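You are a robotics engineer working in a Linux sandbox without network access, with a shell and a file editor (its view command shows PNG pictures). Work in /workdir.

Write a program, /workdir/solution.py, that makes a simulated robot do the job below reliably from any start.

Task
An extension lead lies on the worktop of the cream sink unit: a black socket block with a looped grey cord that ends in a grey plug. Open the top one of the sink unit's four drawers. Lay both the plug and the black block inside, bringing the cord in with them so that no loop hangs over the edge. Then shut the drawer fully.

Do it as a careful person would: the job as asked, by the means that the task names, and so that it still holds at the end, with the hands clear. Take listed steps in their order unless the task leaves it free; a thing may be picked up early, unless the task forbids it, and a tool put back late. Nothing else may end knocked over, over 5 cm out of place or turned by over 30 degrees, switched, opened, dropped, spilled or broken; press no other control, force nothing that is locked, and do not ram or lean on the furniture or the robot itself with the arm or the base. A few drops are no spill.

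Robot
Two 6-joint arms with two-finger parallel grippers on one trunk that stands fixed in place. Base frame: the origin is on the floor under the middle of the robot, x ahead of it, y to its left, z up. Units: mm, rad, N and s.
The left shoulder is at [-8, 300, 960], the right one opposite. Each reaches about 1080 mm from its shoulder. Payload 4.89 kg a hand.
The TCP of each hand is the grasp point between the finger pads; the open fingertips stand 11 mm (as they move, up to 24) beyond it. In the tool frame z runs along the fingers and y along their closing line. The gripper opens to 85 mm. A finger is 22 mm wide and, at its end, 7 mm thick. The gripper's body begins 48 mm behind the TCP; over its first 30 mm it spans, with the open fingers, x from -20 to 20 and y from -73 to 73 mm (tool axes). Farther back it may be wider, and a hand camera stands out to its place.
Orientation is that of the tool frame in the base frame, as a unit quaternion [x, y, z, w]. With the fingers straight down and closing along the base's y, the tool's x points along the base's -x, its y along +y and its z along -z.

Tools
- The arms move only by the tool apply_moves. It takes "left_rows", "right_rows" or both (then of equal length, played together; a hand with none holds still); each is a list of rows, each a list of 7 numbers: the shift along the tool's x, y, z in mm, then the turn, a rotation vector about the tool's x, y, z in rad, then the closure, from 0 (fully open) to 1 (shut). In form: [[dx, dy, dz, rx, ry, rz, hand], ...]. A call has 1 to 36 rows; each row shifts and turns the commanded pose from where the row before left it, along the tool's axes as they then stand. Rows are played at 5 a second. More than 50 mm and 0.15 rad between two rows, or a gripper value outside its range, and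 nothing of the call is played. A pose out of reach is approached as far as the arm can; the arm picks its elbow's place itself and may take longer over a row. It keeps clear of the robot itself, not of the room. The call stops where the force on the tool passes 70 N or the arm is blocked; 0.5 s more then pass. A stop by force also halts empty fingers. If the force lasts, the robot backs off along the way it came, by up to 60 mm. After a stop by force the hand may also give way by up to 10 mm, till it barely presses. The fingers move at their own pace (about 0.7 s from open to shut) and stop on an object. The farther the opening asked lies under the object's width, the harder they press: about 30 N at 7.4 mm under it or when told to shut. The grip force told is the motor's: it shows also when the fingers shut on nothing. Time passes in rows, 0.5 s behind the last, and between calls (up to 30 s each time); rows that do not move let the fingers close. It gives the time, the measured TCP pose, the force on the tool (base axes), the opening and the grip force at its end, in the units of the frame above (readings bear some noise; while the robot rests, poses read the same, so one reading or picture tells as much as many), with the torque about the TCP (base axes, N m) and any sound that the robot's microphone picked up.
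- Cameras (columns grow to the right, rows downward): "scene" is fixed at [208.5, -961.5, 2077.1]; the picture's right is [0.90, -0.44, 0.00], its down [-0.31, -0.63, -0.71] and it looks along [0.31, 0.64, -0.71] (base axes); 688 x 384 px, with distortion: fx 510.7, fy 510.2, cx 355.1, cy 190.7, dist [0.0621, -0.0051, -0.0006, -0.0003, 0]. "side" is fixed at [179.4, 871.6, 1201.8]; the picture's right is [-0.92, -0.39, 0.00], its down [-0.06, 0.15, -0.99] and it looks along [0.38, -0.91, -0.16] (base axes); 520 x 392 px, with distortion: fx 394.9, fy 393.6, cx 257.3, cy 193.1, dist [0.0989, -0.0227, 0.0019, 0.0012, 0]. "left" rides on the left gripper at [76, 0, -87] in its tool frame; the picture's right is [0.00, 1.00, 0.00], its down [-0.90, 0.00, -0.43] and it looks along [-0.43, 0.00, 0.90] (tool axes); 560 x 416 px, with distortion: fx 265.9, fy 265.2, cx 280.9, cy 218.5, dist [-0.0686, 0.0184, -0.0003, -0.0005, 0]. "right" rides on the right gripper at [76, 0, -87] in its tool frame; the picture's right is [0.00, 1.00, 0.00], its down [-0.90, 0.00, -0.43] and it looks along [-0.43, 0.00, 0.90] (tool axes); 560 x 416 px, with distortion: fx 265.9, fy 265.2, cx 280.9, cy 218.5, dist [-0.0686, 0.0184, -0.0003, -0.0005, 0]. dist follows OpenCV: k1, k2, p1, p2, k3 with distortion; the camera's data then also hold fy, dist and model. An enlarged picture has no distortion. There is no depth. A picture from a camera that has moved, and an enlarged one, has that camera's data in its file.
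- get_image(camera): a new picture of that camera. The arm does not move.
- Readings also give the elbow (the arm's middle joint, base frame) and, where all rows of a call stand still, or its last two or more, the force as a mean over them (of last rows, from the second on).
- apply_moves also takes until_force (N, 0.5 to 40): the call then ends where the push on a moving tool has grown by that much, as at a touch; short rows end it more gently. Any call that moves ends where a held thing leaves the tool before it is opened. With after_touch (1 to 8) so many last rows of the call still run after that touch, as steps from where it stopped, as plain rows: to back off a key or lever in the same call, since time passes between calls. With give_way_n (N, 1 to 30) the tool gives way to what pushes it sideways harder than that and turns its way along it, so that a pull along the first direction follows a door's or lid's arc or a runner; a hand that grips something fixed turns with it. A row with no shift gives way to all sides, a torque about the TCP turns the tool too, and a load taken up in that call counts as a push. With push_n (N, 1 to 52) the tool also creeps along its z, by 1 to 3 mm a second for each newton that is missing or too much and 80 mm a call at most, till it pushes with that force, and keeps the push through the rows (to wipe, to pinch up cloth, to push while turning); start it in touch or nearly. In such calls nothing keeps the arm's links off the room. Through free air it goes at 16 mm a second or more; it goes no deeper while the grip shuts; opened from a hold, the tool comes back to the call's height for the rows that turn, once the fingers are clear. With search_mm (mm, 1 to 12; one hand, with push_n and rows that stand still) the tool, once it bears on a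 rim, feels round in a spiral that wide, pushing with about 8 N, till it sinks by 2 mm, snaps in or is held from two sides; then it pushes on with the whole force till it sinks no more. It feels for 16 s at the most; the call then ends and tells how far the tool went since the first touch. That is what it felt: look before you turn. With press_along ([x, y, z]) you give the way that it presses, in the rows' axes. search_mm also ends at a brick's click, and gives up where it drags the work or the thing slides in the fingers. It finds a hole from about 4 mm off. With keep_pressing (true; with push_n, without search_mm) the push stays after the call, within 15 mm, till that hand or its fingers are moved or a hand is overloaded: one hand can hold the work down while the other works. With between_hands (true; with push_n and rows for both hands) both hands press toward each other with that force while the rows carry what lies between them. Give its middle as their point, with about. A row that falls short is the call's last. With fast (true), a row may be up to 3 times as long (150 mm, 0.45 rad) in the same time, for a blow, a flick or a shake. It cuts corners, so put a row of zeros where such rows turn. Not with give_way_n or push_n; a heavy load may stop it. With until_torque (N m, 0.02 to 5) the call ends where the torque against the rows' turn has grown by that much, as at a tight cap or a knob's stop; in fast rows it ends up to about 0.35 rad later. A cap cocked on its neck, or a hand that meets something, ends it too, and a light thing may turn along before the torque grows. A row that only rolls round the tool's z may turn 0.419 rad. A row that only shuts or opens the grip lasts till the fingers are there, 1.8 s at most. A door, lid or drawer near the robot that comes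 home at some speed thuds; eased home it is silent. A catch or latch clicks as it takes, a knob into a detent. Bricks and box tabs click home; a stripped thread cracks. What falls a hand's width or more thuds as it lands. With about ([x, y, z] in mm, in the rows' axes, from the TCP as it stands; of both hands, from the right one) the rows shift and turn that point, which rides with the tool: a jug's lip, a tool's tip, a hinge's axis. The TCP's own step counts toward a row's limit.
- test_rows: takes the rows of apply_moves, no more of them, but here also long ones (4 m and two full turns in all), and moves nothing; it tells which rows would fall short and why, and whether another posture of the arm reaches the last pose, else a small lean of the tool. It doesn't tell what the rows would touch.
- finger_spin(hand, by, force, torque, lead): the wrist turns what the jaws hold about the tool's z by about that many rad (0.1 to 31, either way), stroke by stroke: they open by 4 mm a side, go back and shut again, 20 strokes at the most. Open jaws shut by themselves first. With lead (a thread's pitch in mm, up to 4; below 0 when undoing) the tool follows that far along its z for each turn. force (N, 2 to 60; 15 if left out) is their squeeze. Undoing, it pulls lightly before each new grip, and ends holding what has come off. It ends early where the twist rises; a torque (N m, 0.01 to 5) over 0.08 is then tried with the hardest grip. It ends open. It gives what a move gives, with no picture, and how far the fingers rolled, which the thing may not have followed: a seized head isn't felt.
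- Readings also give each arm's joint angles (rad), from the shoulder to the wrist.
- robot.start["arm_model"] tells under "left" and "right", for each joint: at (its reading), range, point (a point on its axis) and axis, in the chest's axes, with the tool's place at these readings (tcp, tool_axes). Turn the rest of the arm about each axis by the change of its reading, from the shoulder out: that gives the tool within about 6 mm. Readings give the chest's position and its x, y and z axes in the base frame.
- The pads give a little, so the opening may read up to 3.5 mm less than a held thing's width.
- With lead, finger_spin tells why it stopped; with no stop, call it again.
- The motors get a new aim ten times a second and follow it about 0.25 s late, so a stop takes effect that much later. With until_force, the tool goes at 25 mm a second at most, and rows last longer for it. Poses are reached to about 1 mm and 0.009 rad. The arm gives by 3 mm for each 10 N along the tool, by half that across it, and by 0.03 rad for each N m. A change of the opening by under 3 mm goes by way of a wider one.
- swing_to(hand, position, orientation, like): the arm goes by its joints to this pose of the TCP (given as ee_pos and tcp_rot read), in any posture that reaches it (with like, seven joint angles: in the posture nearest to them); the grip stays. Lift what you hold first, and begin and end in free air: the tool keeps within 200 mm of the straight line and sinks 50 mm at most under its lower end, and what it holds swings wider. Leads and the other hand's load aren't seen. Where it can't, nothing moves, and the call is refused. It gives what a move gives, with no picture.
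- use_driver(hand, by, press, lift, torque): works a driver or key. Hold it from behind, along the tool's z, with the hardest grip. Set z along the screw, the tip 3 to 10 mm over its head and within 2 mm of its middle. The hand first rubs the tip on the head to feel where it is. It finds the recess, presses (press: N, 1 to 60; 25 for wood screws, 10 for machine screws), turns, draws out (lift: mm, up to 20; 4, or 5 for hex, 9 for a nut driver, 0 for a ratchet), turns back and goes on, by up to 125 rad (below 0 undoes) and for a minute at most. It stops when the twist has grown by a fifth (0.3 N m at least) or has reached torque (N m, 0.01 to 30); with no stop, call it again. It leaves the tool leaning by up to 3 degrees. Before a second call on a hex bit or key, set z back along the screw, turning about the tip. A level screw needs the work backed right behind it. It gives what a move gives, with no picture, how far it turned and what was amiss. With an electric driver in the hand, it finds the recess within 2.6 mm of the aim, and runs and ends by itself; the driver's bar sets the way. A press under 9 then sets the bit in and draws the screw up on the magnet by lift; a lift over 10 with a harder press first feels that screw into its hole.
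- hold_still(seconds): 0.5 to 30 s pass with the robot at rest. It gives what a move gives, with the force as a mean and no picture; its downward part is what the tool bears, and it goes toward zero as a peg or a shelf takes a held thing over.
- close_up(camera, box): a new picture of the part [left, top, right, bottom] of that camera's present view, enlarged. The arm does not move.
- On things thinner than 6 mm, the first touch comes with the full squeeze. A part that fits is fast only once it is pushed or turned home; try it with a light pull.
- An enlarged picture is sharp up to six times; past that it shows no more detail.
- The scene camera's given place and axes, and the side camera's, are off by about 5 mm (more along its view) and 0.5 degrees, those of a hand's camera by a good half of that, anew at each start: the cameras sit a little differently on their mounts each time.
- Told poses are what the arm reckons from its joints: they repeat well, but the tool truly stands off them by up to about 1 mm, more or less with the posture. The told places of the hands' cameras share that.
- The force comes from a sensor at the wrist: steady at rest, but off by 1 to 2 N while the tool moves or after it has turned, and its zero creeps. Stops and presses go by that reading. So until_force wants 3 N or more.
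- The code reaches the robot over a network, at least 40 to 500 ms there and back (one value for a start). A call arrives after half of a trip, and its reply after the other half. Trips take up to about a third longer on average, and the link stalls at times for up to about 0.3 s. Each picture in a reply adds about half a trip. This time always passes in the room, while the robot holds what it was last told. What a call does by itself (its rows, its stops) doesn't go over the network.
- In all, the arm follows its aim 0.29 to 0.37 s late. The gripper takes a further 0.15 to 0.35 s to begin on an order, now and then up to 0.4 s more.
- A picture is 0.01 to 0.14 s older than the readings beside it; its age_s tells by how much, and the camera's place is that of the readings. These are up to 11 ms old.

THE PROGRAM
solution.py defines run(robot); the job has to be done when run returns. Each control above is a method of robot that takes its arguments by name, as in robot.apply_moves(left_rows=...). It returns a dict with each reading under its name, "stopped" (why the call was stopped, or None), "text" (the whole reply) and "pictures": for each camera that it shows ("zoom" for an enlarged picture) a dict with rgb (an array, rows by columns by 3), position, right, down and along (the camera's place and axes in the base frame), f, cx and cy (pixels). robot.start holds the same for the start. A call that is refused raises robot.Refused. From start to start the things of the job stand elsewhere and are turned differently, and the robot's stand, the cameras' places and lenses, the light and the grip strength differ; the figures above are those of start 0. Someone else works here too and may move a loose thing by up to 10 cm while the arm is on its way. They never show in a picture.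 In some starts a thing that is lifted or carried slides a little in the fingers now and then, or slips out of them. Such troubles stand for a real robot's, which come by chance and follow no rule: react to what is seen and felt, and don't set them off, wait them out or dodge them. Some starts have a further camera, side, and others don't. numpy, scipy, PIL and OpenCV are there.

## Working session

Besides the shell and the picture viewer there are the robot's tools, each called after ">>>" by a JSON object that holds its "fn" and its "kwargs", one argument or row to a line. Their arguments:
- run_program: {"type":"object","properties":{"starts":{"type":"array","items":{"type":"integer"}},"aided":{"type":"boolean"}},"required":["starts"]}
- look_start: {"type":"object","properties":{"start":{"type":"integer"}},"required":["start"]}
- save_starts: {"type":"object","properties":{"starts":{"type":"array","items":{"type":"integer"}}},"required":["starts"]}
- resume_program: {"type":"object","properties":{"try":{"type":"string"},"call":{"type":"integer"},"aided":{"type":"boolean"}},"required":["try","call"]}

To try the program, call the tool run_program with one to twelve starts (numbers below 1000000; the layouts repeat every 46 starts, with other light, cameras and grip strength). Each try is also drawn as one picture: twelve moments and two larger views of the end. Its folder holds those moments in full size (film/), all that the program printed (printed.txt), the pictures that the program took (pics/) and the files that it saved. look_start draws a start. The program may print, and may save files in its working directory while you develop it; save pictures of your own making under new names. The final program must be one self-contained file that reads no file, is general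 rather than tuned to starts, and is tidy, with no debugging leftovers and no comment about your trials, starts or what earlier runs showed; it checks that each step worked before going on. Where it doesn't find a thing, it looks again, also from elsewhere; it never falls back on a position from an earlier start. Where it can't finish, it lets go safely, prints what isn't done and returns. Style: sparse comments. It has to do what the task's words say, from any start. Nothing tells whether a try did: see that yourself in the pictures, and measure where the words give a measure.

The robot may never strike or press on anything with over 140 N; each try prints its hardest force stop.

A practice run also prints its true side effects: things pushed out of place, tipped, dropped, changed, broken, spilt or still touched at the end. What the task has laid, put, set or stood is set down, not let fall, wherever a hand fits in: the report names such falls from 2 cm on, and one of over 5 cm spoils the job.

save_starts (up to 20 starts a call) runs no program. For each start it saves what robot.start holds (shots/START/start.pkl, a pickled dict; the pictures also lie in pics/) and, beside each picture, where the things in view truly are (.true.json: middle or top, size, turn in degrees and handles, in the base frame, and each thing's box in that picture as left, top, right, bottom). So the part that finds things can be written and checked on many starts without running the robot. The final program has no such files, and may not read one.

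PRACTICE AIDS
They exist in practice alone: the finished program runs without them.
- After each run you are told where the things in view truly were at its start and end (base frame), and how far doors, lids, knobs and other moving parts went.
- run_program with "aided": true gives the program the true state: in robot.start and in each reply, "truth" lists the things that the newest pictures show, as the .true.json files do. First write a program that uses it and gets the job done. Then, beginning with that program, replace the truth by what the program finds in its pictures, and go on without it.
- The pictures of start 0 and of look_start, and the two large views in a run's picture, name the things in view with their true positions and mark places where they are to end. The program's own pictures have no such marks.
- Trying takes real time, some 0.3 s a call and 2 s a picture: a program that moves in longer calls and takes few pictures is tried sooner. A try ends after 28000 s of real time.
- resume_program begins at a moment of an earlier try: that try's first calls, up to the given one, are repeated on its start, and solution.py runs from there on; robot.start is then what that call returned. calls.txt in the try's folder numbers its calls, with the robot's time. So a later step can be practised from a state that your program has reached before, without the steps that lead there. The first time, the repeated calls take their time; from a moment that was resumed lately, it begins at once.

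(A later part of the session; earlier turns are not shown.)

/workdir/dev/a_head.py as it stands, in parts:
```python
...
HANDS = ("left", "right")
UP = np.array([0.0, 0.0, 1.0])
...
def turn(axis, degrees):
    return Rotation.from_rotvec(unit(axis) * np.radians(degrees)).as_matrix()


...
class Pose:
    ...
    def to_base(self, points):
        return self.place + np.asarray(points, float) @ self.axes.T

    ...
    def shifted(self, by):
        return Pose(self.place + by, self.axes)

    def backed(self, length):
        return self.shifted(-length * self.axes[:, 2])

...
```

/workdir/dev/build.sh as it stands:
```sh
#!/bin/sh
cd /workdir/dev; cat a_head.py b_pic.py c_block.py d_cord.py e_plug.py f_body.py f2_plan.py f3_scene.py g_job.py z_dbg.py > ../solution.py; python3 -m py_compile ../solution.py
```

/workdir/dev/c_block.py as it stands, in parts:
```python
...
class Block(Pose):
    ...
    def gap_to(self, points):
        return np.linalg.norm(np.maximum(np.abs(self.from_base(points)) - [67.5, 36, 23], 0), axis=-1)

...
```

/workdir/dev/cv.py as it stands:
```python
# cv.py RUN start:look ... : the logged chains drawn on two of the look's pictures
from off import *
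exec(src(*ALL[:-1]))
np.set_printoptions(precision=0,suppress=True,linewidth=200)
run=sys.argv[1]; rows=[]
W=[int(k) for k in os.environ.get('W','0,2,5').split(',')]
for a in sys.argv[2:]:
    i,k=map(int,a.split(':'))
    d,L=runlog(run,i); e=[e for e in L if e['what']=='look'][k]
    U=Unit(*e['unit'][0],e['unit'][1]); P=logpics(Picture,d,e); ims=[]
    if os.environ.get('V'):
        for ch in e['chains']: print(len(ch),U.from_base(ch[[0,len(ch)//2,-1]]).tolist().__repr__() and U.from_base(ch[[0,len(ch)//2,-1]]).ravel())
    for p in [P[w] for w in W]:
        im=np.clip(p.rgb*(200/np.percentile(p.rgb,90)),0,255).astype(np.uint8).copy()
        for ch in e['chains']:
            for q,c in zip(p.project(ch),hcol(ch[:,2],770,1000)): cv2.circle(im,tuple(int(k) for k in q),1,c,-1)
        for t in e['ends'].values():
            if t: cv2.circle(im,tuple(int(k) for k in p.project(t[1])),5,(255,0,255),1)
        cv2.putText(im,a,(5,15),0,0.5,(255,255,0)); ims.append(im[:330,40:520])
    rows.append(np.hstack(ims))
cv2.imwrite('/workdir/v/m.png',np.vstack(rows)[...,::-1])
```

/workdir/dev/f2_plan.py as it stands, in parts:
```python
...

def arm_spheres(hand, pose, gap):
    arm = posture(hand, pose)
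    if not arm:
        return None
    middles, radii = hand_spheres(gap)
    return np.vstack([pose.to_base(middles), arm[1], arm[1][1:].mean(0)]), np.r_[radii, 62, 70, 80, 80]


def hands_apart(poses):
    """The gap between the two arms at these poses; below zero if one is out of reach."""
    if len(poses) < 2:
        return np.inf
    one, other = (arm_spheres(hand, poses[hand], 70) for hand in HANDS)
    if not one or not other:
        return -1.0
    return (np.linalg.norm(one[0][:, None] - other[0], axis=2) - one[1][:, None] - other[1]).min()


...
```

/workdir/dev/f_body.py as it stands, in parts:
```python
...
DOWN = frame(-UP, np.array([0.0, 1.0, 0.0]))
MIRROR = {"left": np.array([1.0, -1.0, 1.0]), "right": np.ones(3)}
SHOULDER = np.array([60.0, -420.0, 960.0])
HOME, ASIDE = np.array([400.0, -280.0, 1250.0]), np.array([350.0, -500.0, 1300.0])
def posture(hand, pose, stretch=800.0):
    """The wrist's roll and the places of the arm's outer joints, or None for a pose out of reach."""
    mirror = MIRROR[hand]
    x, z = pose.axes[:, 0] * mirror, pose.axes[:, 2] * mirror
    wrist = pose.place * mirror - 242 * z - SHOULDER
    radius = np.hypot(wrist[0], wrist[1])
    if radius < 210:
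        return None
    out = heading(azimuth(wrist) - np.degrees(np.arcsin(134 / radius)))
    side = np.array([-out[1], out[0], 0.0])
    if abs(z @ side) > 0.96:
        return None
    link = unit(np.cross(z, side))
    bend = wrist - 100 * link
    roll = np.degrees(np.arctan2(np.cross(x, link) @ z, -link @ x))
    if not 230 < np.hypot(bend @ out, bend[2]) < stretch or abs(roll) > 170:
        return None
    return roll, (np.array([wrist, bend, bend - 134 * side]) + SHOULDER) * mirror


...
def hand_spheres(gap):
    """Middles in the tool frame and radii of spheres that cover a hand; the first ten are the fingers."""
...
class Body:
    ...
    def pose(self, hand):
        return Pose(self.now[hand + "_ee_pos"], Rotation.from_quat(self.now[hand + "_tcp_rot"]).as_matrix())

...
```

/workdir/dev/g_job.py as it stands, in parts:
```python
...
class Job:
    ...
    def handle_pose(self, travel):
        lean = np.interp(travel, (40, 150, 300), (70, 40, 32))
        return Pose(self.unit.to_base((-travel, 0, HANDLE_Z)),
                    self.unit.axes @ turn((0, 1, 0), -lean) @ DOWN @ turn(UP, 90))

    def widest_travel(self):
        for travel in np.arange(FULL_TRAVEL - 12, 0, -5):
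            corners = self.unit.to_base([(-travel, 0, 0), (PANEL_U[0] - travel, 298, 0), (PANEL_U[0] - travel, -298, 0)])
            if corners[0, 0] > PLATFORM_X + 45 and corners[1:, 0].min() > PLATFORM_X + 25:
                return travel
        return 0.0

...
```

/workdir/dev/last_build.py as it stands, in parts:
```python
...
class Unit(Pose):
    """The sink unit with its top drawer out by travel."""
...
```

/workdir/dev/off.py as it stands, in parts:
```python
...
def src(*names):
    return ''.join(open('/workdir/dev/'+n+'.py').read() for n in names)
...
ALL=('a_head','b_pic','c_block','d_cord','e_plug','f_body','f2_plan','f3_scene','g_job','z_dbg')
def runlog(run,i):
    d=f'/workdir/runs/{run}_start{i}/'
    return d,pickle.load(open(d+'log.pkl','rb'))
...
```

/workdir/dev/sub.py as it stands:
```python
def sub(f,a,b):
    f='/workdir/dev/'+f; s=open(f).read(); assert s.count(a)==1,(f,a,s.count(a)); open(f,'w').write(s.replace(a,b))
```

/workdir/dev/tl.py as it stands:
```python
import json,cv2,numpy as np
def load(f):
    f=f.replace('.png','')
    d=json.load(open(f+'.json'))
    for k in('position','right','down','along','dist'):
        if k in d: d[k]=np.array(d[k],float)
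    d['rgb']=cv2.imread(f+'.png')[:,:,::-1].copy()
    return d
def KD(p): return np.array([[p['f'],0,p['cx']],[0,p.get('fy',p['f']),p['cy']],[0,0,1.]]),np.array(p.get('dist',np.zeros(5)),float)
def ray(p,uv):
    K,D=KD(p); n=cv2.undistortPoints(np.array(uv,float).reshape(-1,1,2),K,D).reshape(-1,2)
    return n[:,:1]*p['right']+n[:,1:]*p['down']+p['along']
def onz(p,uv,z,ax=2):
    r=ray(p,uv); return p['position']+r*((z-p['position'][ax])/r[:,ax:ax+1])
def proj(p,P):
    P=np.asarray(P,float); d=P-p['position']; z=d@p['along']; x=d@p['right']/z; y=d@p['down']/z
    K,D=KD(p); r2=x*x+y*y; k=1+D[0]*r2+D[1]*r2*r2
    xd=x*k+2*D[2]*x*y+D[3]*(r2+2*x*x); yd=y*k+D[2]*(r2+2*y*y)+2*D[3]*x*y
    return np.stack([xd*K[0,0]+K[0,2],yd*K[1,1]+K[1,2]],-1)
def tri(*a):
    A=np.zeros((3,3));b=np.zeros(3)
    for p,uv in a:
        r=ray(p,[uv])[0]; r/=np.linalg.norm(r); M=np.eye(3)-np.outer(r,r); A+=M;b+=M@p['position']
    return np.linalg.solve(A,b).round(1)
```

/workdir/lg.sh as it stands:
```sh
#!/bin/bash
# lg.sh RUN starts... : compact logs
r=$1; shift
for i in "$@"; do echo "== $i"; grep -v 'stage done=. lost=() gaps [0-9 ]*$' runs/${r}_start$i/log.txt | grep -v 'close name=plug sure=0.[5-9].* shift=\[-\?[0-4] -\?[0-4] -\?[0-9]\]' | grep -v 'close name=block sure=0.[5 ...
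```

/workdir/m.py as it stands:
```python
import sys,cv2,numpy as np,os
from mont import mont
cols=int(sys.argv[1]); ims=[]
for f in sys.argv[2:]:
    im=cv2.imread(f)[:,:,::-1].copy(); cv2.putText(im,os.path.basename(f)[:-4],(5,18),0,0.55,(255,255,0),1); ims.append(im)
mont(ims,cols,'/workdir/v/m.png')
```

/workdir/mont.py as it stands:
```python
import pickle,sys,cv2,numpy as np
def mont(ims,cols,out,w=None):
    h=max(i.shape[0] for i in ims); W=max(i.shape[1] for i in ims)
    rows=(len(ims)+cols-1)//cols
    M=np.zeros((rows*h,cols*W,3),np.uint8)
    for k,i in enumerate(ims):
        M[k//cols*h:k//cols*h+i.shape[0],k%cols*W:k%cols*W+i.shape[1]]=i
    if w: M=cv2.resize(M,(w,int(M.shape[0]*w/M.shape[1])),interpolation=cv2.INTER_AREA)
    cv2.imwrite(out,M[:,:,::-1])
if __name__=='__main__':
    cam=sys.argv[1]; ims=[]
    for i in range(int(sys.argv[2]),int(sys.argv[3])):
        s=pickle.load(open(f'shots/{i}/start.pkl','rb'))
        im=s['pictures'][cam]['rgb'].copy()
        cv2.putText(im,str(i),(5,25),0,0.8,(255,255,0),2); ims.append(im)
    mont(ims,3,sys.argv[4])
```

>>> {"fn": "run_program", "kwargs": {
  "starts": [16,17,18,19,20,21,22,23,24,25,26,27],
  "aided": true
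}}

```text
start 16: the program ran to its end; ended at 908 s after 371 calls; force stops 0; side effects: soap was pushed out of place; picture: runs/015_start16/film.png
truly, at the start (base frame, mm): top sink unit drawer middle [925.0, -39.0, 787.0], slid to 0.0 (shut 0.0, open 475.0); extension plug middle [994.0, -21.0, 932.0], turned 15.0 degrees; extension block middle [973.0, 233.0, 938.0], turned 13.0 degrees
truly, at the end (base frame, mm): top sink unit drawer middle [463.0, -39.0, 787.0], slid to 461.9 (shut 0.0, open 475.0); extension plug middle [304.0, -226.0, 786.0], turned 68.0 degrees; top sink unit drawer inside top [529.0, -39.0, 768.0], turned -90.0 degrees; extension block middle [354.0, 77.0, 794.0], turned -40.0 degrees; soap pump middle [332.0, -90.0, 911.0], slid to -0.0 (shut 0.0, open 13.0); soap dispenser middle [339.0, -90.0, 824.0], turned -92.0 degrees; extension block switch middle [389.0, 49.0, 822.0], turned to -10.0 degrees (shut -10.0, open 10.0); extension lead middle [423.0, -38.0, 786.0]
truly, parts that move: top sink unit drawer slides from 0 (shut) to 475 (open) mm: 0 at the start, 0 to 462.3 on the way, 461.9 at the end; second sink unit drawer slides from 0 (shut) to 475 (open) mm: 0 at the start, 0 to 0 on the way, 0 at the end; soap pump slides from 0 (shut) to 13 (open) mm: -0 at the start, -0 to 0.1 on the way, -0 at the end; third sink unit drawer slides from 0 (shut) to 475 (open) mm: 0 at the start, 0 to 0 on the way, 0 at the end; extension block switch turns from -10 (shut) to 10 (open) degrees: -10 at the start, -10 to -10 on the way, -10 at the end
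Not done: the lead is not all inside, and the drawer is not shut

start 17: the program ran to its end; ended at 169 s after 65 calls; force stops 0; side effects: none; picture: runs/015_start17/film.png
truly, at the start (base frame, mm): top sink unit drawer middle [925.0, -39.0, 787.0], slid to 0.0 (shut 0.0, open 475.0); extension plug middle [918.0, -169.0, 931.0], turned 111.0 degrees; extension block middle [680.0, 327.0, 942.0], turned -72.0 degrees; extension block switch middle [679.0, 278.0, 922.0], turned to -9.6 degrees (shut -10.0, open 10.0)
truly, at the end (base frame, mm): top sink unit drawer middle [925.0, -39.0, 787.0], slid to 0.0 (shut 0.0, open 475.0); extension plug middle [838.0, -217.0, 789.0], turned 62.0 degrees; extension block middle [858.0, 96.0, 800.0], turned -91.0 degrees
truly, parts that move: top sink unit drawer slides from 0 (shut) to 475 (open) mm: 0 at the start, 0 to 461.7 on the way, 0 at the end; extension block switch turns from -10 (shut) to 10 (open) degrees: -9.6 at the start, -9.6 to -9.6 on the way, -9.6 at the end; second sink unit drawer slides from 0 (shut) to 475 (open) mm: 0 at the start, 0 to 0 on the way, 0 at the end; third sink unit drawer slides from 0 (shut) to 475 (open) mm: 0 at the start, 0 to 0 on the way, 0 at the end; soap pump slides from 0 (shut) to 13 (open) mm: -0 at the start, -0 to -0 on the way, -0 at the end

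start 18: the program ran to its end; ended at 144 s after 62 calls; force stops 0; side effects: none; picture: runs/015_start18/film.png
truly, at the start (base frame, mm): top sink unit drawer middle [924.0, -139.0, 787.0], slid to 0.0 (shut 0.0, open 475.0); extension plug middle [982.0, -157.0, 931.0], turned 119.0 degrees; extension block middle [906.0, 82.0, 938.0], turned 112.0 degrees
truly, at the end (base frame, mm): top sink unit drawer middle [924.0, -139.0, 787.0], slid to -0.0 (shut 0.0, open 475.0); extension plug middle [961.0, -316.0, 789.0], turned 112.0 degrees; extension block middle [912.0, -69.0, 797.0], turned 104.0 degrees
truly, parts that move: top sink unit drawer slides from 0 (shut) to 475 (open) mm: 0 at the start, 0 to 461.2 on the way, -0 at the end; second sink unit drawer slides from 0 (shut) to 475 (open) mm: 0 at the start, 0 to 0 on the way, 0 at the end; extension block switch turns from -10 (shut) to 10 (open) degrees: -10 at the start, -10 to -10 on the way, -10 at the end; third sink unit drawer slides from 0 (shut) to 475 (open) mm: 0 at the start, 0 to 0 on the way, 0 at the end; soap pump slides from 0 (shut) to 13 (open) mm: -0 at the start, -0 to -0 on the way, -0 at the end

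start 19: the program ran to its end; ended at 152 s after 66 calls; force stops 0; side effects: none; picture: runs/015_start19/film.png
truly, at the start (base frame, mm): top sink unit drawer middle [1024.0, -139.0, 787.0], slid to 0.0 (shut 0.0, open 475.0); extension plug middle [1085.0, -251.0, 927.0], turned 75.0 degrees; extension block middle [1037.0, 338.0, 946.0], turned -171.0 degrees
truly, at the end (base frame, mm): top sink unit drawer middle [1024.0, -139.0, 787.0], slid to -0.0 (shut 0.0, open 475.0); extension plug middle [937.0, -301.0, 784.0], turned 25.0 degrees; extension block middle [1006.0, 22.0, 801.0], turned -176.0 degrees
truly, parts that move: top sink unit drawer slides from 0 (shut) to 475 (open) mm: 0 at the start, 0 to 464.4 on the way, -0 at the end; second sink unit drawer slides from 0 (shut) to 475 (open) mm: 0 at the start, 0 to 0 on the way, 0 at the end; third sink unit drawer slides from 0 (shut) to 475 (open) mm: 0 at the start, 0 to 0 on the way, 0 at the end; extension block switch turns from -10 (shut) to 10 (open) degrees: -10 at the start, -10 to -10 on the way, -10 at the end; tap spout turns from 0 (shut) to 60 (open) degrees: 0 at the start, 0 to 0 on the way, 0 at the end; soap pump slides from 0 (shut) to 13 (open) mm: -0 at the start, -0 to -0 on the way, -0 at the end; tap lever turns from 0 (shut) to 40 (open) degrees: -0 at the start, -0 to -0 on the way, -0 at the end

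start 20: the program ran to its end; ended at 167 s after 66 calls; force stops 0; side effects: none; picture: runs/015_start20/film.png
truly, at the start (base frame, mm): top sink unit drawer middle [925.0, -139.0, 787.0], slid to 0.0 (shut 0.0, open 475.0); extension plug middle [1062.0, -372.0, 930.0], turned -82.0 degrees; extension block middle [967.0, 18.0, 938.0], turned 6.0 degrees
truly, at the end (base frame, mm): top sink unit drawer middle [925.0, -139.0, 787.0], slid to -0.0 (shut 0.0, open 475.0); extension plug middle [1051.0, -296.0, 783.0], turned -87.0 degrees; extension block middle [916.0, -19.0, 797.0], turned 17.0 degrees
truly, parts that move: top sink unit drawer slides from 0 (shut) to 475 (open) mm: 0 at the start, 0 to 459.9 on the way, -0 at the end; second sink unit drawer slides from 0 (shut) to 475 (open) mm: 0 at the start, 0 to 0 on the way, 0 at the end; extension block switch turns from -10 (shut) to 10 (open) degrees: -10 at the start, -10 to -10 on the way, -10 at the end; third sink unit drawer slides from 0 (shut) to 475 (open) mm: 0 at the start, 0 to 0 on the way, 0 at the end; soap pump slides from 0 (shut) to 13 (open) mm: -0 at the start, -0 to -0 on the way, -0 at the end

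start 21: the program ran to its end; ended at 287 s after 126 calls; force stops 0; side effects: none; picture: runs/015_start21/film.png
truly, at the start (base frame, mm): top sink unit drawer middle [1025.0, 61.0, 787.0], slid to 0.0 (shut 0.0, open 475.0); extension plug middle [813.0, -249.0, 928.0], turned 23.0 degrees; extension block middle [818.0, 192.0, 933.0], turned 43.0 degrees; extension block switch middle [851.0, 223.0, 959.0], turned to -10.0 degrees (shut -10.0, open 10.0)
truly, at the end (base frame, mm): top sink unit drawer middle [1025.0, 61.0, 787.0], slid to 0.0 (shut 0.0, open 475.0); extension plug middle [873.0, -161.0, 784.0], turned 31.0 degrees; extension block middle [1122.0, 184.0, 790.0], turned 73.0 degrees
truly, parts that move: top sink unit drawer slides from 0 (shut) to 475 (open) mm: 0 at the start, 0 to 463.2 on the way, 0 at the end; extension block switch turns from -10 (shut) to 10 (open) degrees: -10 at the start, -10 to -10 on the way, -10 at the end; second sink unit drawer slides from 0 (shut) to 475 (open) mm: 0 at the start, 0 to 0 on the way, 0 at the end; third sink unit drawer slides from 0 (shut) to 475 (open) mm: 0 at the start, 0 to 0 on the way, 0 at the end; soap pump slides from 0 (shut) to 13 (open) mm: -0 at the start, -0 to -0 on the way, -0 at the end

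start 22: the program ran to its end; ended at 157 s after 65 calls; force stops 0; side effects: none; picture: runs/015_start22/film.png
truly, at the start (base frame, mm): top sink unit drawer middle [975.0, -89.0, 787.0], slid to 0.0 (shut 0.0, open 475.0); extension plug middle [803.0, -95.0, 933.0], turned -29.0 degrees; extension block middle [944.0, 164.0, 941.0], turned 114.0 degrees; extension block switch middle [923.0, 205.0, 967.0], turned to -10.0 degrees (shut -10.0, open 10.0)
truly, at the end (base frame, mm): top sink unit drawer middle [975.0, -89.0, 787.0], slid to -0.0 (shut 0.0, open 475.0); extension plug middle [897.0, -255.0, 790.0], turned -32.0 degrees; extension block middle [1049.0, -5.0, 798.0], turned 110.0 degrees
truly, parts that move: top sink unit drawer slides from 0 (shut) to 475 (open) mm: 0 at the start, 0 to 461.4 on the way, -0 at the end; extension block switch turns from -10 (shut) to 10 (open) degrees: -10 at the start, -10 to -10 on the way, -10 at the end; second sink unit drawer slides from 0 (shut) to 475 (open) mm: 0 at the start, 0 to 0 on the way, 0 at the end; third sink unit drawer slides from 0 (shut) to 475 (open) mm: 0 at the start, 0 to 0 on the way, 0 at the end; soap pump slides from 0 (shut) to 13 (open) mm: -0 at the start, -0 to -0 on the way, -0 at the end

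start 23: the program ran to its end; ended at 728 s after 291 calls; force stops 0; side effects: none; picture: runs/015_start23/film.png
truly, at the start (base frame, mm): top sink unit drawer middle [875.0, -289.0, 787.0], slid to 0.0 (shut 0.0, open 475.0); extension plug middle [962.0, -437.0, 931.0], turned -64.0 degrees; extension block middle [742.0, -191.0, 933.0], turned 33.0 degrees
truly, at the end (base frame, mm): top sink unit drawer middle [692.0, -289.0, 787.0], slid to 182.4 (shut 0.0, open 475.0); extension plug middle [961.0, -436.0, 931.0], turned -64.0 degrees; extension block middle [758.0, -221.0, 933.0], turned 37.0 degrees; extension block switch middle [795.0, -192.0, 959.0], turned to -10.0 degrees (shut -10.0, open 10.0); soap pump middle [1088.0, -53.0, 1054.0], slid to -0.0 (shut 0.0, open 13.0); extension lead middle [1023.0, -283.0, 917.0]; soap dispenser middle [1088.0, -60.0, 966.0], turned -180.0 degrees
truly, parts that move: top sink unit drawer slides from 0 (shut) to 475 (open) mm: 0 at the start, 0 to 200.7 on the way, 182.4 at the end; extension block switch turns from -10 (shut) to 10 (open) degrees: -10 at the start, -10 to -10 on the way, -10 at the end; second sink unit drawer slides from 0 (shut) to 475 (open) mm: 0 at the start, 0 to 0 on the way, 0 at the end; third sink unit drawer slides from 0 (shut) to 475 (open) mm: 0 at the start, 0 to 0 on the way, 0 at the end; soap pump slides from 0 (shut) to 13 (open) mm: -0 at the start, -0 to -0 on the way, -0 at the end
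Not done: the lead is not all inside, and the drawer is not shut

start 24: the program ran to its end; ended at 149 s after 63 calls; force stops 0; side effects: none; picture: runs/015_start24/film.png
truly, at the start (base frame, mm): top sink unit drawer middle [1035.0, 202.0, 787.0], slid to 0.0 (shut 0.0, open 475.0); extension plug middle [881.0, 100.0, 940.0], turned 83.0 degrees; extension block middle [857.0, 302.0, 939.0], turned -46.0 degrees
truly, at the end (base frame, mm): top sink unit drawer middle [1035.0, 202.0, 787.0], slid to 0.0 (shut 0.0, open 475.0); extension plug middle [1142.0, 91.0, 797.0], turned 113.0 degrees; extension block middle [1024.0, 255.0, 796.0], turned -17.0 degrees
truly, parts that move: top sink unit drawer slides from 0 (shut) to 475 (open) mm: 0 at the start, 0 to 462.9 on the way, 0 at the end; extension block switch turns from -10 (shut) to 10 (open) degrees: -8.1 at the start, -8.1 to -5.9 on the way, -5.9 at the end; second sink unit drawer slides from 0 (shut) to 475 (open) mm: 0 at the start, 0 to 0 on the way, 0 at the end; third sink unit drawer slides from 0 (shut) to 475 (open) mm: 0 at the start, 0 to 0 on the way, 0 at the end; soap pump slides from 0 (shut) to 13 (open) mm: -0 at the start, -0 to -0 on the way, -0 at the end

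start 25: the program ran to its end; ended at 160 s after 65 calls; force stops 0; side effects: none; picture: runs/015_start25/film.png
truly, at the start (base frame, mm): top sink unit drawer middle [975.0, 11.0, 787.0], slid to 0.0 (shut 0.0, open 475.0); extension plug middle [941.0, -120.0, 930.0], turned -89.0 degrees; extension block middle [854.0, 53.0, 933.0], turned 106.0 degrees; extension block switch middle [841.0, 97.0, 959.0], turned to -10.0 degrees (shut -10.0, open 10.0)
truly, at the end (base frame, mm): top sink unit drawer middle [975.0, 11.0, 787.0], slid to 0.0 (shut 0.0, open 475.0); extension plug middle [927.0, -80.0, 788.0], turned -109.0 degrees; extension block middle [898.0, 116.0, 790.0], turned 91.0 degrees
truly, parts that move: top sink unit drawer slides from 0 (shut) to 475 (open) mm: 0 at the start, 0 to 460.7 on the way, 0 at the end; extension block switch turns from -10 (shut) to 10 (open) degrees: -10 at the start, -10 to -10 on the way, -10 at the end; second sink unit drawer slides from 0 (shut) to 475 (open) mm: 0 at the start, 0 to 0 on the way, 0 at the end; third sink unit drawer slides from 0 (shut) to 475 (open) mm: 0 at the start, 0 to 0 on the way, 0 at the end; soap pump slides from 0 (shut) to 13 (open) mm: -0 at the start, -0 to -0 on the way, -0 at the end

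start 26: the program ran to its end; ended at 172 s after 65 calls; force stops 0; side effects: none; picture: runs/015_start26/film.png
truly, at the start (base frame, mm): top sink unit drawer middle [925.0, -39.0, 787.0], slid to 0.0 (shut 0.0, open 475.0); extension plug middle [1039.0, -90.0, 931.0], turned -61.0 degrees; extension block middle [848.0, 296.0, 935.0], turned 27.0 degrees
truly, at the end (base frame, mm): top sink unit drawer middle [925.0, -39.0, 787.0], slid to -0.0 (shut 0.0, open 475.0); extension plug middle [913.0, -226.0, 788.0], turned -77.0 degrees; extension block middle [869.0, 126.0, 797.0], turned 16.0 degrees
truly, parts that move: top sink unit drawer slides from 0 (shut) to 475 (open) mm: 0 at the start, 0 to 462 on the way, -0 at the end; second sink unit drawer slides from 0 (shut) to 475 (open) mm: 0 at the start, 0 to 0 on the way, 0 at the end; third sink unit drawer slides from 0 (shut) to 475 (open) mm: 0 at the start, 0 to 0 on the way, 0 at the end; extension block switch turns from -10 (shut) to 10 (open) degrees: -10 at the start, -10 to -10 on the way, -10 at the end; soap pump slides from 0 (shut) to 13 (open) mm: -0 at the start, -0 to -0 on the way, -0 at the end

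start 27: the program ran to its end; ended at 146 s after 65 calls; force stops 0; side effects: none; picture: runs/015_start27/film.png
truly, at the start (base frame, mm): top sink unit drawer middle [825.0, -39.0, 787.0], slid to 0.0 (shut 0.0, open 475.0); extension plug middle [879.0, -236.0, 930.0], turned 109.0 degrees; extension block middle [737.0, 60.0, 939.0], turned 165.0 degrees; extension block switch middle [690.0, 70.0, 962.0], turned to -10.0 degrees (shut -10.0, open 10.0)
truly, at the end (base frame, mm): top sink unit drawer middle [825.0, -39.0, 787.0], slid to 0.0 (shut 0.0, open 475.0); extension plug middle [746.0, -225.0, 787.0], turned 74.0 degrees; extension block middle [785.0, 80.0, 797.0], turned 134.0 degrees
truly, parts that move: top sink unit drawer slides from 0 (shut) to 475 (open) mm: 0 at the start, 0 to 363.3 on the way, 0 at the end; extension block switch turns from -10 (shut) to 10 (open) degrees: -10 at the start, -10 to -10 on the way, -10 at the end; second sink unit drawer slides from 0 (shut) to 475 (open) mm: 0 at the start, 0 to 0 on the way, 0 at the end; third sink unit drawer slides from 0 (shut) to 475 (open) mm: 0 at the start, 0 to 0 on the way, 0 at the end; soap pump slides from 0 (shut) to 13 (open) mm: -0 at the start, -0 to -0 on the way, -0 at the end
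```

```bash
cd /workdir; ./lg.sh 015 16 | head -32; ./lg.sh 015 23 | head -24; ./lg.sh 015 21; grep -H "SHORT\|leant" runs/015_start*/log.txt | grep -v "start23\|start16" | cut -c1-260 | head -20
```

```text
== 16
 29 opened travel=460 hand=left gaps 38 85 TRUE out459.3
 39 look level=910 sure=b0.72 p0.92 at=([293 271 938] [321 16 936]) cord=832 top=970 TRUE [294 272 938] [314 18 932] top970 out459.3
 39 plan cost=2.83 moves=((left block 1.48 72 12 [-247 88 787]) (right plug 1.34 40 36 [-235 -167 793])) 
 65 take there=True short=(-0.50 0.39) want=(72 40) gaps 72 40 
 65 feed length=230 room=228 rise=70 back=0 first=48 second=30 gaps 72 40 
   TEXT heard: thud 
   row 4 (left hand): forcei l([-1 0 0] [-247 88 810])
 83 down hand=left z=23 gaps 72 40 
 87 down hand=right z=-2.58 gaps 72 40 
100 look level=768 sure=b0.67 p0.92 at=([-239 91 795] [-289 -152 794]) cord=720 top=841 TRUE [-237 90 796] [-291 -148 789] top843 out458.1
   row 15 (left hand): force l([-1 1 -0] [-125 -1 805])
135 shut travel=125 force=(-0.90 0.70 -0.20) gaps 12 85 TRUE out125.1
156 opened travel=462 hand=left gaps 38 85 TRUE out462.3
165 look level=768 sure=b0.62 p0.86 at=([-301 106 795] [-367 -181 795]) cord=816 top=850 TRUE [-300 106 795] [-375 -179 787] top850 out462.3
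   row 15 (left hand): force l([-1 1 1] [-126 0 806])
198 shut travel=126 force=(-1.40 1.10 1.00) gaps 12 85 TRUE out124.9
218 opened travel=461 hand=left gaps 38 85 TRUE out461.1
227 look level=768 sure=b0.62 p0.84 at=([-300 106 795] [-366 -182 795]) cord=800 top=850 TRUE [-298 106 795] [-374 -179 787] top850 out461.1
   row 15 (left hand): force l([-1 1 -1] [-125 0 805])
262 shut travel=125 force=(-0.60 1.00 -0.60) gaps 12 85 TRUE out124.9
283 opened travel=462 hand=left gaps 38 85 TRUE out461.7
292 look level=768 sure=b0.61 p0.86 at=([-302 106 795] [-367 -182 796]) cord=888 top=851 TRUE [-301 105 795] [-375 -180 787] top852 out461.7
   row 16 (left hand): force l([-2 0 -1] [-126 -1 806])
326 shut travel=126 force=(-1.50 0.50 -0.60) gaps 12 85 TRUE out125.0
346 opened travel=461 hand=left gaps 38 85 TRUE out460.4
355 look level=768 sure=b0.61 p0.85 at=([-302 105 795] [-365 -183 795]) cord=824 top=853 TRUE [-300 105 795] [-373 -181 787] top853 out460.4
   row 15 (left hand): force l([-1 1 -1] [-124 -1 805])
388 shut travel=124 force=(-0.70 0.90 -1.10) gaps 11 85 TRUE out124.9
409 opened travel=462 hand=left gaps 38 85 TRUE out462.1
418 look level=768 sure=b0.60 p0.84 at=([-304 105 795] [-367 -184 795]) cord=840 top=855 TRUE [-303 105 795] [-375 -181 787] top855 out462.1
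   row 15 (left hand): force l([-1 2 -1] [-125 0 805])
== 23
   SHORT 26 left (211 0.10) [216 -290 805] ['left hand out of reach, approached as far as the arm can: row 9 (row 9: the arm would meet the other arm; short by 14.0 mm and 0.017 rad)', "left
   SHORT 30 left (295 0.09) [391 -290 1103] ['left hand out of reach, approached as far as the arm can: row 1 (row 1: the arm would meet the other arm; short by 26.0 mm and 0.0 rad)', "left 
 30 opened travel=202 hand=left gaps 38 85 TRUE out200.7
 43 look level=910 sure=b0.69 p0.91 at=([114 96 933] [336 -151 938]) cord=976 top=938 TRUE [113 98 933] [333 -148 931] top940 out182.4
 43 plan cost=inf moves=None 
 67 cord hand=right at=[213 141 938] to=[230 141 946] cost=2.25 gaps 85 32 
 75 take there=True short=(2.71) want=(8) gaps 85 6 
 78 moved off=[1 0 -0] gaps 85 6 
 97 look level=910 sure=b0.67 p0.91 at=([126 102 933] [336 -150 938]) cord=1008 top=950 TRUE [126 103 933] [333 -147 931] top940 out182.4
 97 plan cost=inf moves=None 
119 cord hand=right at=[221 141 938] to=[224 141 946] cost=2.06 gaps 85 32 
127 take there=True short=(3.00) want=(8) gaps 85 6 
130 moved off=[0 -0 1] gaps 85 6 
149 look level=910 sure=b0.67 p0.89 at=([130 100 933] [337 -150 938]) cord=1080 top=938 TRUE [129 102 933] [332 -147 931] top940 out182.4
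149 plan cost=inf moves=None 
170 cord hand=right at=[222 141 940] to=[222 141 948] cost=2.05 gaps 85 32 
178 take there=True short=(4.07) want=(8) gaps 85 6 
182 moved off=[0 0 -1] gaps 85 6 
201 look level=910 sure=b0.68 p0.91 at=([129 98 933] [336 -151 937]) cord=1104 top=937 TRUE [128 99 933] [332 -147 931] top940 out182.4
201 plan cost=inf moves=None 
221 cord hand=right at=[224 140 939] to=[226 140 947] cost=2.11 gaps 85 32 
229 take there=True short=(3.38) want=(8) gaps 85 6 
232 moved off=[-0 0 0] gaps 85 6 
== 21
 31 opened travel=463 hand=right gaps 85 38 TRUE out462.6
 41 look level=910 sure=b0.76 p0.49 at=([40 131 932] [479 188 935]) cord=1176 top=943 TRUE [40 131 933] [35 -310 928] top934 out462.6
 41 plan cost=inf moves=None 
 61 cord hand=left at=[212 171 943] to=[12 171 951] cost=8.26 gaps 32 85 
 67 take there=True short=(0.63) want=(8) gaps 6 85 
 77 moved off=[-0 0 0] gaps 6 85 
 93 look level=910 sure=b0.36 p0.55 at=(None [27 -279 934]) cord=584 top=937 TRUE [-117 116 790] [21 -278 926] out462.6
110 look level=768 sure=b0.78 p0.55 at=([-117 115 790] [27 -279 934]) cord=1456 top=938 TRUE [-117 116 790] [21 -278 926] out462.6
124 look level=910 sure=b0.78 p0.55 at=([-117 115 790] [27 -279 934]) cord=1904 top=939 TRUE [-117 116 790] [21 -278 926] top938 out462.6
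124 plan cost=1.23 moves=((right plug 0.00 40 0.00 [-118 -165 791])) 
138 close name=plug sure=0.66 shift=[-6 -1 0] turn=[0 0 0] 
146 take there=True short=(0.50) want=(40) gaps 85 46 
157 down hand=right z=-0.80 gaps 85 46 
170 look level=768 sure=b0.78 p0.78 at=([-122 122 790] [-142 -208 794]) cord=1096 top=931 TRUE [-122 123 790] [-135 -211 787] top930 out462.6
185 look level=910 sure=b0.78 p0.78 at=([-122 122 790] [-142 -208 794]) cord=1520 top=931 TRUE [-122 123 790] [-135 -211 787] out462.6
202 cord hand=left at=[55 64 941] to=[-73 30 804] cost=0.91 gaps 32 85 
208 take there=True short=(1.39) want=(8) gaps 6 85 
221 moved off=[1 0 1] gaps 6 85 
236 look level=768 sure=b0.78 p0.67 at=([-122 122 791] [-365 -223 792]) cord=864 top=802 TRUE [-122 123 790] [-372 -222 784] out462.7
   row 11 (right hand): the force on the tool changed by as much as was asked; the commanded pose now  r([-2 -1 -1] [13 1 805])
   TEXT heard: click 
278 shut travel=-1.87 force=(-2.50 -1.30 -0.60) gaps 85 22 TRUE out-0.0
runs/015_start18/log.txt:   SHORT 28 left (131 0.01) [185 -139 1108] ['left hand out of reach, approached as far as the arm can: row 6 (row 6: the arm would meet the other arm; short by 22.0 mm and 0.0 rad)', "left joints allow a turn about the tool's z of: [2
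runs/015_start18/log.txt:   SHORT 106 left (59 0.35) [217 -139 1025] ['left hand out of reach, approached as far as the arm can: row 12 (row 12: the arm would meet the other arm; short by 19.0 mm and 0.105 rad)', "left joints allow a turn about the tool's z of
runs/015_start19/log.txt:   SHORT 28 left (78 0.00) [283 -139 1107] ['left hand out of reach, approached as far as the arm can: row 7 (row 7: the arm would meet the other arm; short by 4.0 mm and 0.0 rad)', "left joints allow a turn about the tool's z of: [2.4
runs/015_start20/log.txt:   SHORT 31 left (133 0.01) [186 -137 1108] ['left hand out of reach, approached as far as the arm can: row 6 (row 6: the arm would meet the other arm; short by 27.0 mm and 0.0 rad)', "left joints allow a turn about the tool's z of: [2
runs/015_start20/log.txt:   SHORT 126 left (61 0.36) [218 -139 1025] ['left hand out of reach, approached as far as the arm can: row 11 (row 11: the arm would meet the other arm; short by 4.0 mm and 0.017 rad)', "left joints allow a turn about the tool's z of:
runs/015_start22/log.txt:   SHORT 30 left (80 0.01) [236 -90 1107] ['left hand out of reach, approached as far as the arm can: row 7 (row 7: the arm would meet the other arm; short by 9.0 mm and 0.0 rad)', "left joints allow a turn about the tool's z of: [2.61
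runs/015_start24/log.txt:   SHORT 30 right (7.03 0.01) [509 -322 1110] ["right joints allow a turn about the tool's z of: [2.443, -3.491]"]
```

```bash
cd /workdir/dev; W=0,3,4 python3 cv.py 015 16:0 21:0; cd ..; cp v/m.png v/a.png; python3 m.py 3 $(ls runs/015_start16/pics/*scene.png | sed -n 2,4p)
```

```text
(no output)
```

View /workdir/v/a.png

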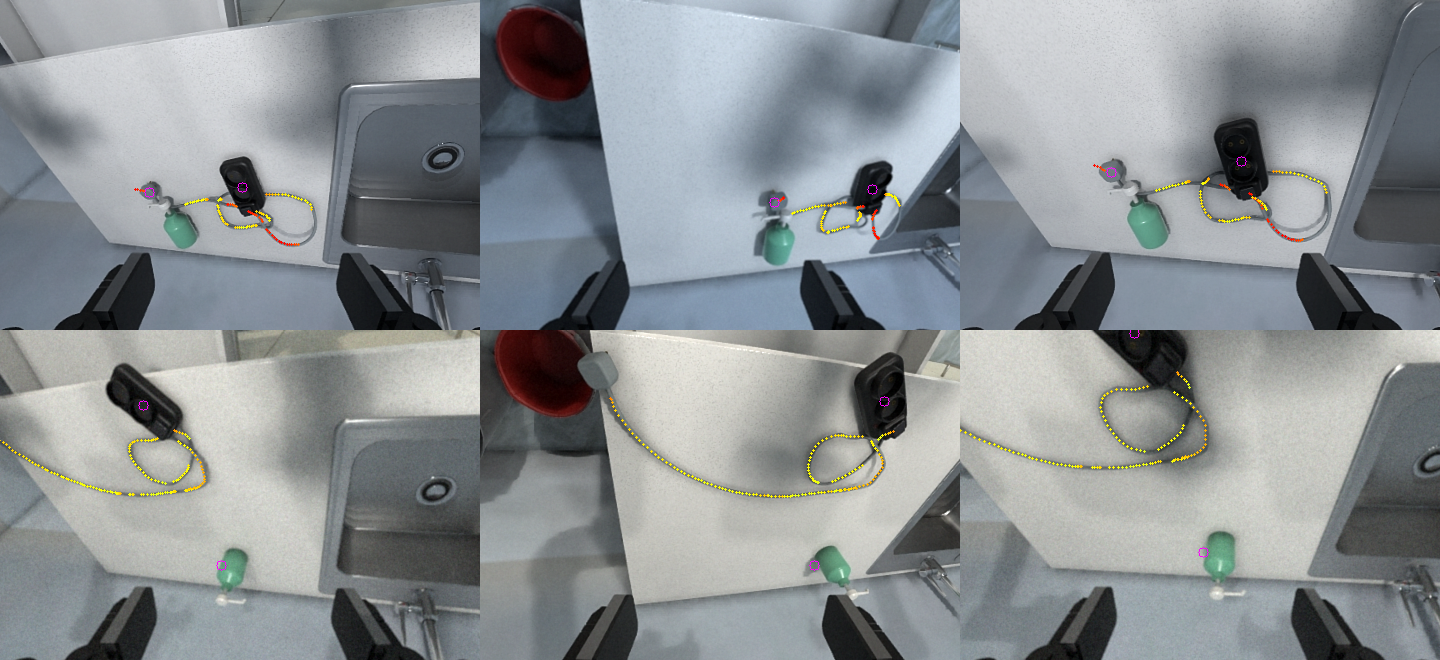

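View /workdir/v/m.png

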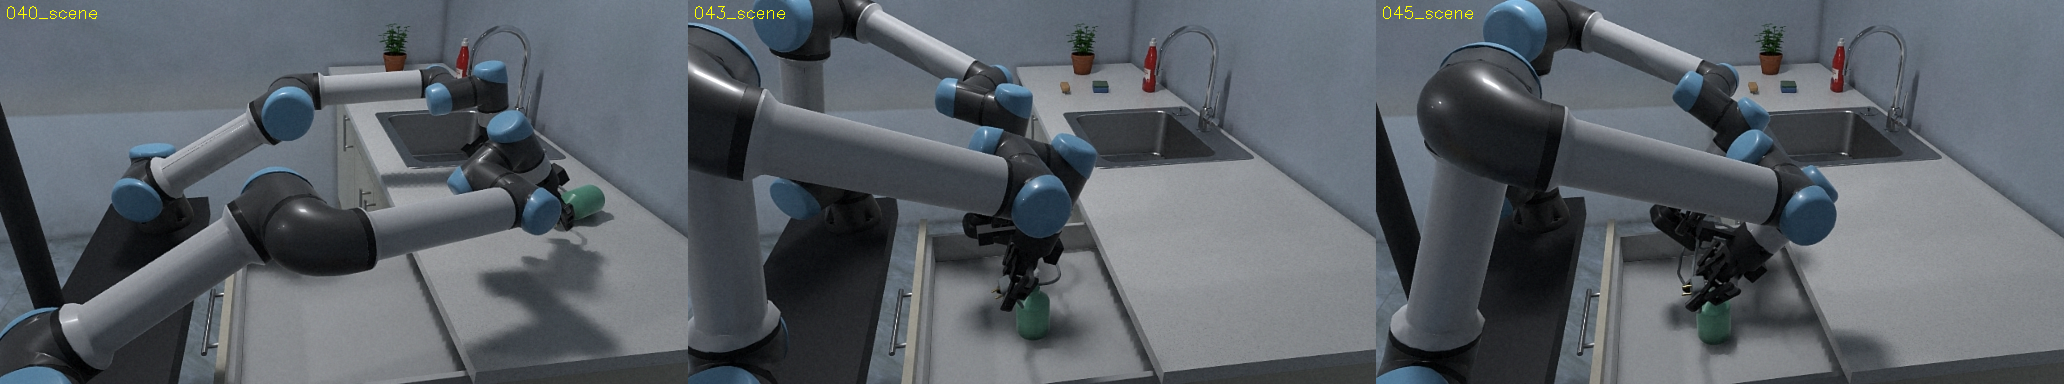

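```bash
cd /workdir/dev
python3 - <<'E'
from sub import sub
sub('f_body.py','''    """The wrist's roll and the places of the arm's outer joints, or None for a pose out of reach."""''','''    """The wrist's roll and the arm's corners from the wrist to the shoulder, or None for a pose out of reach."""''')
sub('f_body.py','''    if not 230 < np.hypot(bend @ out, bend[2]) < stretch or abs(roll) > 170:
        return None
    return roll, (np.array([wrist, bend, bend - 134 * side]) + SHOULDER) * mirror
''','''    span = np.hypot(bend @ out, bend[2])
    if not 230 < span < stretch or abs(roll) > 170:
        return None
    rise = np.arctan2(bend[2], bend @ out) + np.arccos(min((UPPER_ARM ** 2 - FOREARM ** 2 + span ** 2) / (2 * UPPER_ARM * span), 1))
    elbow = UPPER_ARM * (np.cos(rise) * out + np.sin(rise) * UP)
    corners = [wrist, bend, bend - 134 * side, elbow, elbow + 138 * side, 138 * side]
    return roll, (np.array(corners) + SHOULDER) * mirror
''')
sub('f_body.py',"SHOULDER = np.array([60.0, -420.0, 960.0])","SHOULDER, UPPER_ARM, FOREARM = np.array([60.0, -420.0, 960.0]), 425.0, 392.0")
sub('f2_plan.py','''def arm_spheres(hand, pose, gap):
    arm = posture(hand, pose)
    if not arm:
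        return None
    middles, radii = hand_spheres(gap)
    return np.vstack([pose.to_base(middles), arm[1], arm[1][1:].mean(0)]), np.r_[radii, 62, 70, 80, 80]
''','''def arm_spheres(hand, pose, gap, along=(0, 1, 1.5, 2), thickness=(62, 70, 80, 80)):
    """Spheres that cover a hand, and its arm at these places counted in corners from the wrist."""
    arm = posture(hand, pose)
    if not arm:
        return None
    middles, radii = hand_spheres(gap)
    links = np.column_stack([np.interp(along, range(6), own) for own in arm[1].T])
    return np.vstack([pose.to_base(middles), links]), np.r_[radii, thickness]
''')
sub('f2_plan.py','''    one, other = (arm_spheres(hand, poses[hand], 70) for hand in HANDS)
''','''    along = np.r_[0:2:0.5, 2:5.01:0.125]
    one, other = (arm_spheres(hand, poses[hand], 70, along, np.interp(along, (2, 5), (55, 70))) for hand in HANDS)
''')
E
cat > t37.py <<'E'
from off import *
exec(src(*ALL[:-1]))
np.set_printoptions(precision=0,suppress=True,linewidth=200)
for i in range(16,28):
    d,L=runlog('015',i); e=L[0]
    H={h:Pose(*e['hands'][h][1:]) for h in HANDS}
    print(i,H['left'].place,H['right'].place,round(hands_apart(H)),[round(hands_apart({h:Pose(*e['hands'][h][1:]) for h in HANDS})) for e in L if e['what'] in ('stage','take')][:8])
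d,L=runlog('014',9)
print([(e['what'],round(hands_apart({h:Pose(*e['hands'][h][1:]) for h in HANDS}))) for e in L][:12])
E
python3 t37.py; grep -h SHORT ../runs/015_start16/log.txt | head -3 | cut -c1-200
```

```text
16 [ 187.  -41. 1109.] [ 351. -499. 1299.] 49 [-1, 124, 112, 116, 117, 116, 116]
17 [ 185.  -40. 1105.] [ 351. -501. 1300.] 52 [377, 377, 135, 134, 135, 135, 135]
18 [ 186. -139.  977.] [ 350. -500. 1300.] -13 [118, 123, 134, 134, 134]
19 [ 286. -138. 1029.] [ 350. -500. 1300.] 17 [425, 425, 200, 198, 201, 198, 199]
20 [ 185. -139.  975.] [ 351. -500. 1299.] -13 [-1, 163, 141, 142, 141, 143, 142]
21 [ 350.  500. 1301.] [ 285.   59. 1106.] 78 [412, 399, 397, 341, 351, 352, 387]
22 [ 235.  -92. 1027.] [ 350. -500. 1299.] 29 [161, 158, 157, 159, 158, 158, 159]
23 [ 424. -290.  810.] [ 351. -501. 1299.] 2 [393, 396, 397, 396, 396, 398, 396, 396]
24 [ 350.  499. 1300.] [ 510. -319. 1103.] 316 [135, 134, 41, 43, 43]
25 [ 350.  500. 1300.] [ 236.    7. 1106.] 96 [43, 44, 54, 55, 57, 55, 55]
26 [ 184.  -38. 1105.] [ 349. -499. 1300.] 51 [324, 322, 211, 212, 211, 212, 211]
27 [ 185.  -38. 1107.] [ 351. -500. 1300.] 52 [186, 186, 177, 176, 176, 175, 176]
[('opened', 127), ('look', 269), ('plan', 269), ('close', 28), ('close', 28), ('take', 31), ('feed', 31), ('stage', 31), ('stage', 25), ('stage', -15), ('down', -16), ('look', 222)]
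```

```bash
cd /workdir/dev; cat > t38.py <<'E'
from off import *
exec(src(*ALL[:-1]))
np.set_printoptions(precision=0,suppress=True,linewidth=200)
cal=pickle.load(open('cal.pkl','rb'))
J=Job.__new__(Job); seen=set()
parks=[(400,-280,1250),(350,-500,1300),(500,-400,1300),(550,-330,1380)]
def hp(travel,s):
    p=J.handle_pose(travel); return Pose(p.place,p.axes@turn((0,1,0),s))
for i in range(46):
    U=J.unit=Unit(*cal[i][0]); key=tuple((U.pose/[25,25,5]).round())
    if key in seen: continue
    seen.add(key); W=J.widest_travel(); out=[]
    for park in parks:
        best=[]
        for hand in HANDS:
            o=HANDS[hand=='left']
            for s in (0,20,-20,40,-40):
                m=[]
                for t in np.linspace(0,W,8):
                    U.travel=t; g=hp(t,s)
                    for p in (g,g.backed(70),g.backed(70).shifted(110*UP))[:3 if t in (0,W) else 1]:
                        sp=arm_spheres(hand,p,12)
                        if not sp: m.append(-99); continue
                        span=np.linalg.norm(posture(hand,p)[1][2]-SHOULDER*MIRROR[hand])
                        m.append(min(hands_apart({hand:p,o:Pose(np.array(park)*MIRROR[o],DOWN)})-30,(U.gap_to(sp[0])-sp[1])[-4:].min()+30,span-230,800-span))
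                best.append((min(min(m),60)-abs(s)/4,min(m),hand[0],s))
        b=max(best); out.append('%4.0f %s%+3d'%b[1:])
    print('%2d'%i,U.pose,W,' | '.join(out))
E
python3 t38.py
```

```text
 0 [ 681. -138.    0.] 463.0   48 l-20 |   34 l-20 |   37 l-20 |   42 l-20
 2 [631. -39.  -0.] 413.0   68 l +0 |   54 l +0 |   68 l +0 |   68 l +0
 3 [580. -39.   0.] 363.0   46 l +0 |   46 l +0 |   46 l +0 |   46 l +0
 4 [792. 101.  45.] 463.0   91 r+40 |   91 r+40 |   55 l +0 |   91 r+40
 5 [680. -40.  -0.] 463.0   81 l +0 |   53 l +0 |   77 l +0 |   76 l +0
 6 [ 781. -140.   -0.] 463.0   63 l-20 |   63 l-20 |   63 l-20 |   63 l-20
 8 [576.  11.   0.] 363.0   43 r +0 |   43 r +0 |   43 r +0 |   43 r +0
10 [679.  61.   0.] 463.0   86 l+20 |   52 l+20 |   84 l+20 |   87 l+20
11 [580.  61.   0.] 363.0   51 l+20 |   51 l+20 |   51 l+20 |   51 l+20
12 [ 580. -139.    0.] 363.0   46 l-20 |   33 l-20 |   36 l-20 |   41 l-20
14 [729.  12.   0.] 463.0   92 r +0 |   82 r +0 |   90 r +0 |   91 r +0
21 [779.  61.  -0.] 463.0   98 r +0 |   71 l+20 |   75 r +0 |   76 r +0
22 [730. -90.   0.] 463.0   72 r-20 |   72 r-20 |   72 r-20 |   72 r-20
23 [ 629. -290.   -0.] 413.0  -23 l-40 |  -44 l-40 |  -41 l-40 |  -40 l-40
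24 [862.  30.  45.] 463.0   98 r+20 |   98 r+20 |   98 r+20 |   98 r+20
29 [631. -90.   0.] 413.0   51 l-20 |   51 l-20 |   51 l-20 |   51 l-20
30 [728. 111.   0.] 463.0   57 r+20 |   53 l+20 |   53 r+20 |   55 r+20
36 [ 728. -189.    0.] 463.0   31 l-20 |    2 l-20 |   10 l-20 |   13 l-20
37 [ 880. -140.    0.] 463.0   83 r-20 |   83 r-20 |   83 r-20 |   83 r-20
38 [579. -89.   0.] 363.0   45 l-20 |   45 l-20 |   45 l-20 |   45 l-20
39 [932. -42.  45.] 463.0   92 r +0 |   92 r +0 |   92 r +0 |   92 r +0
44 [629.  11.   0.] 413.0   65 r +0 |   65 r +0 |   65 r +0 |   65 r +0
```

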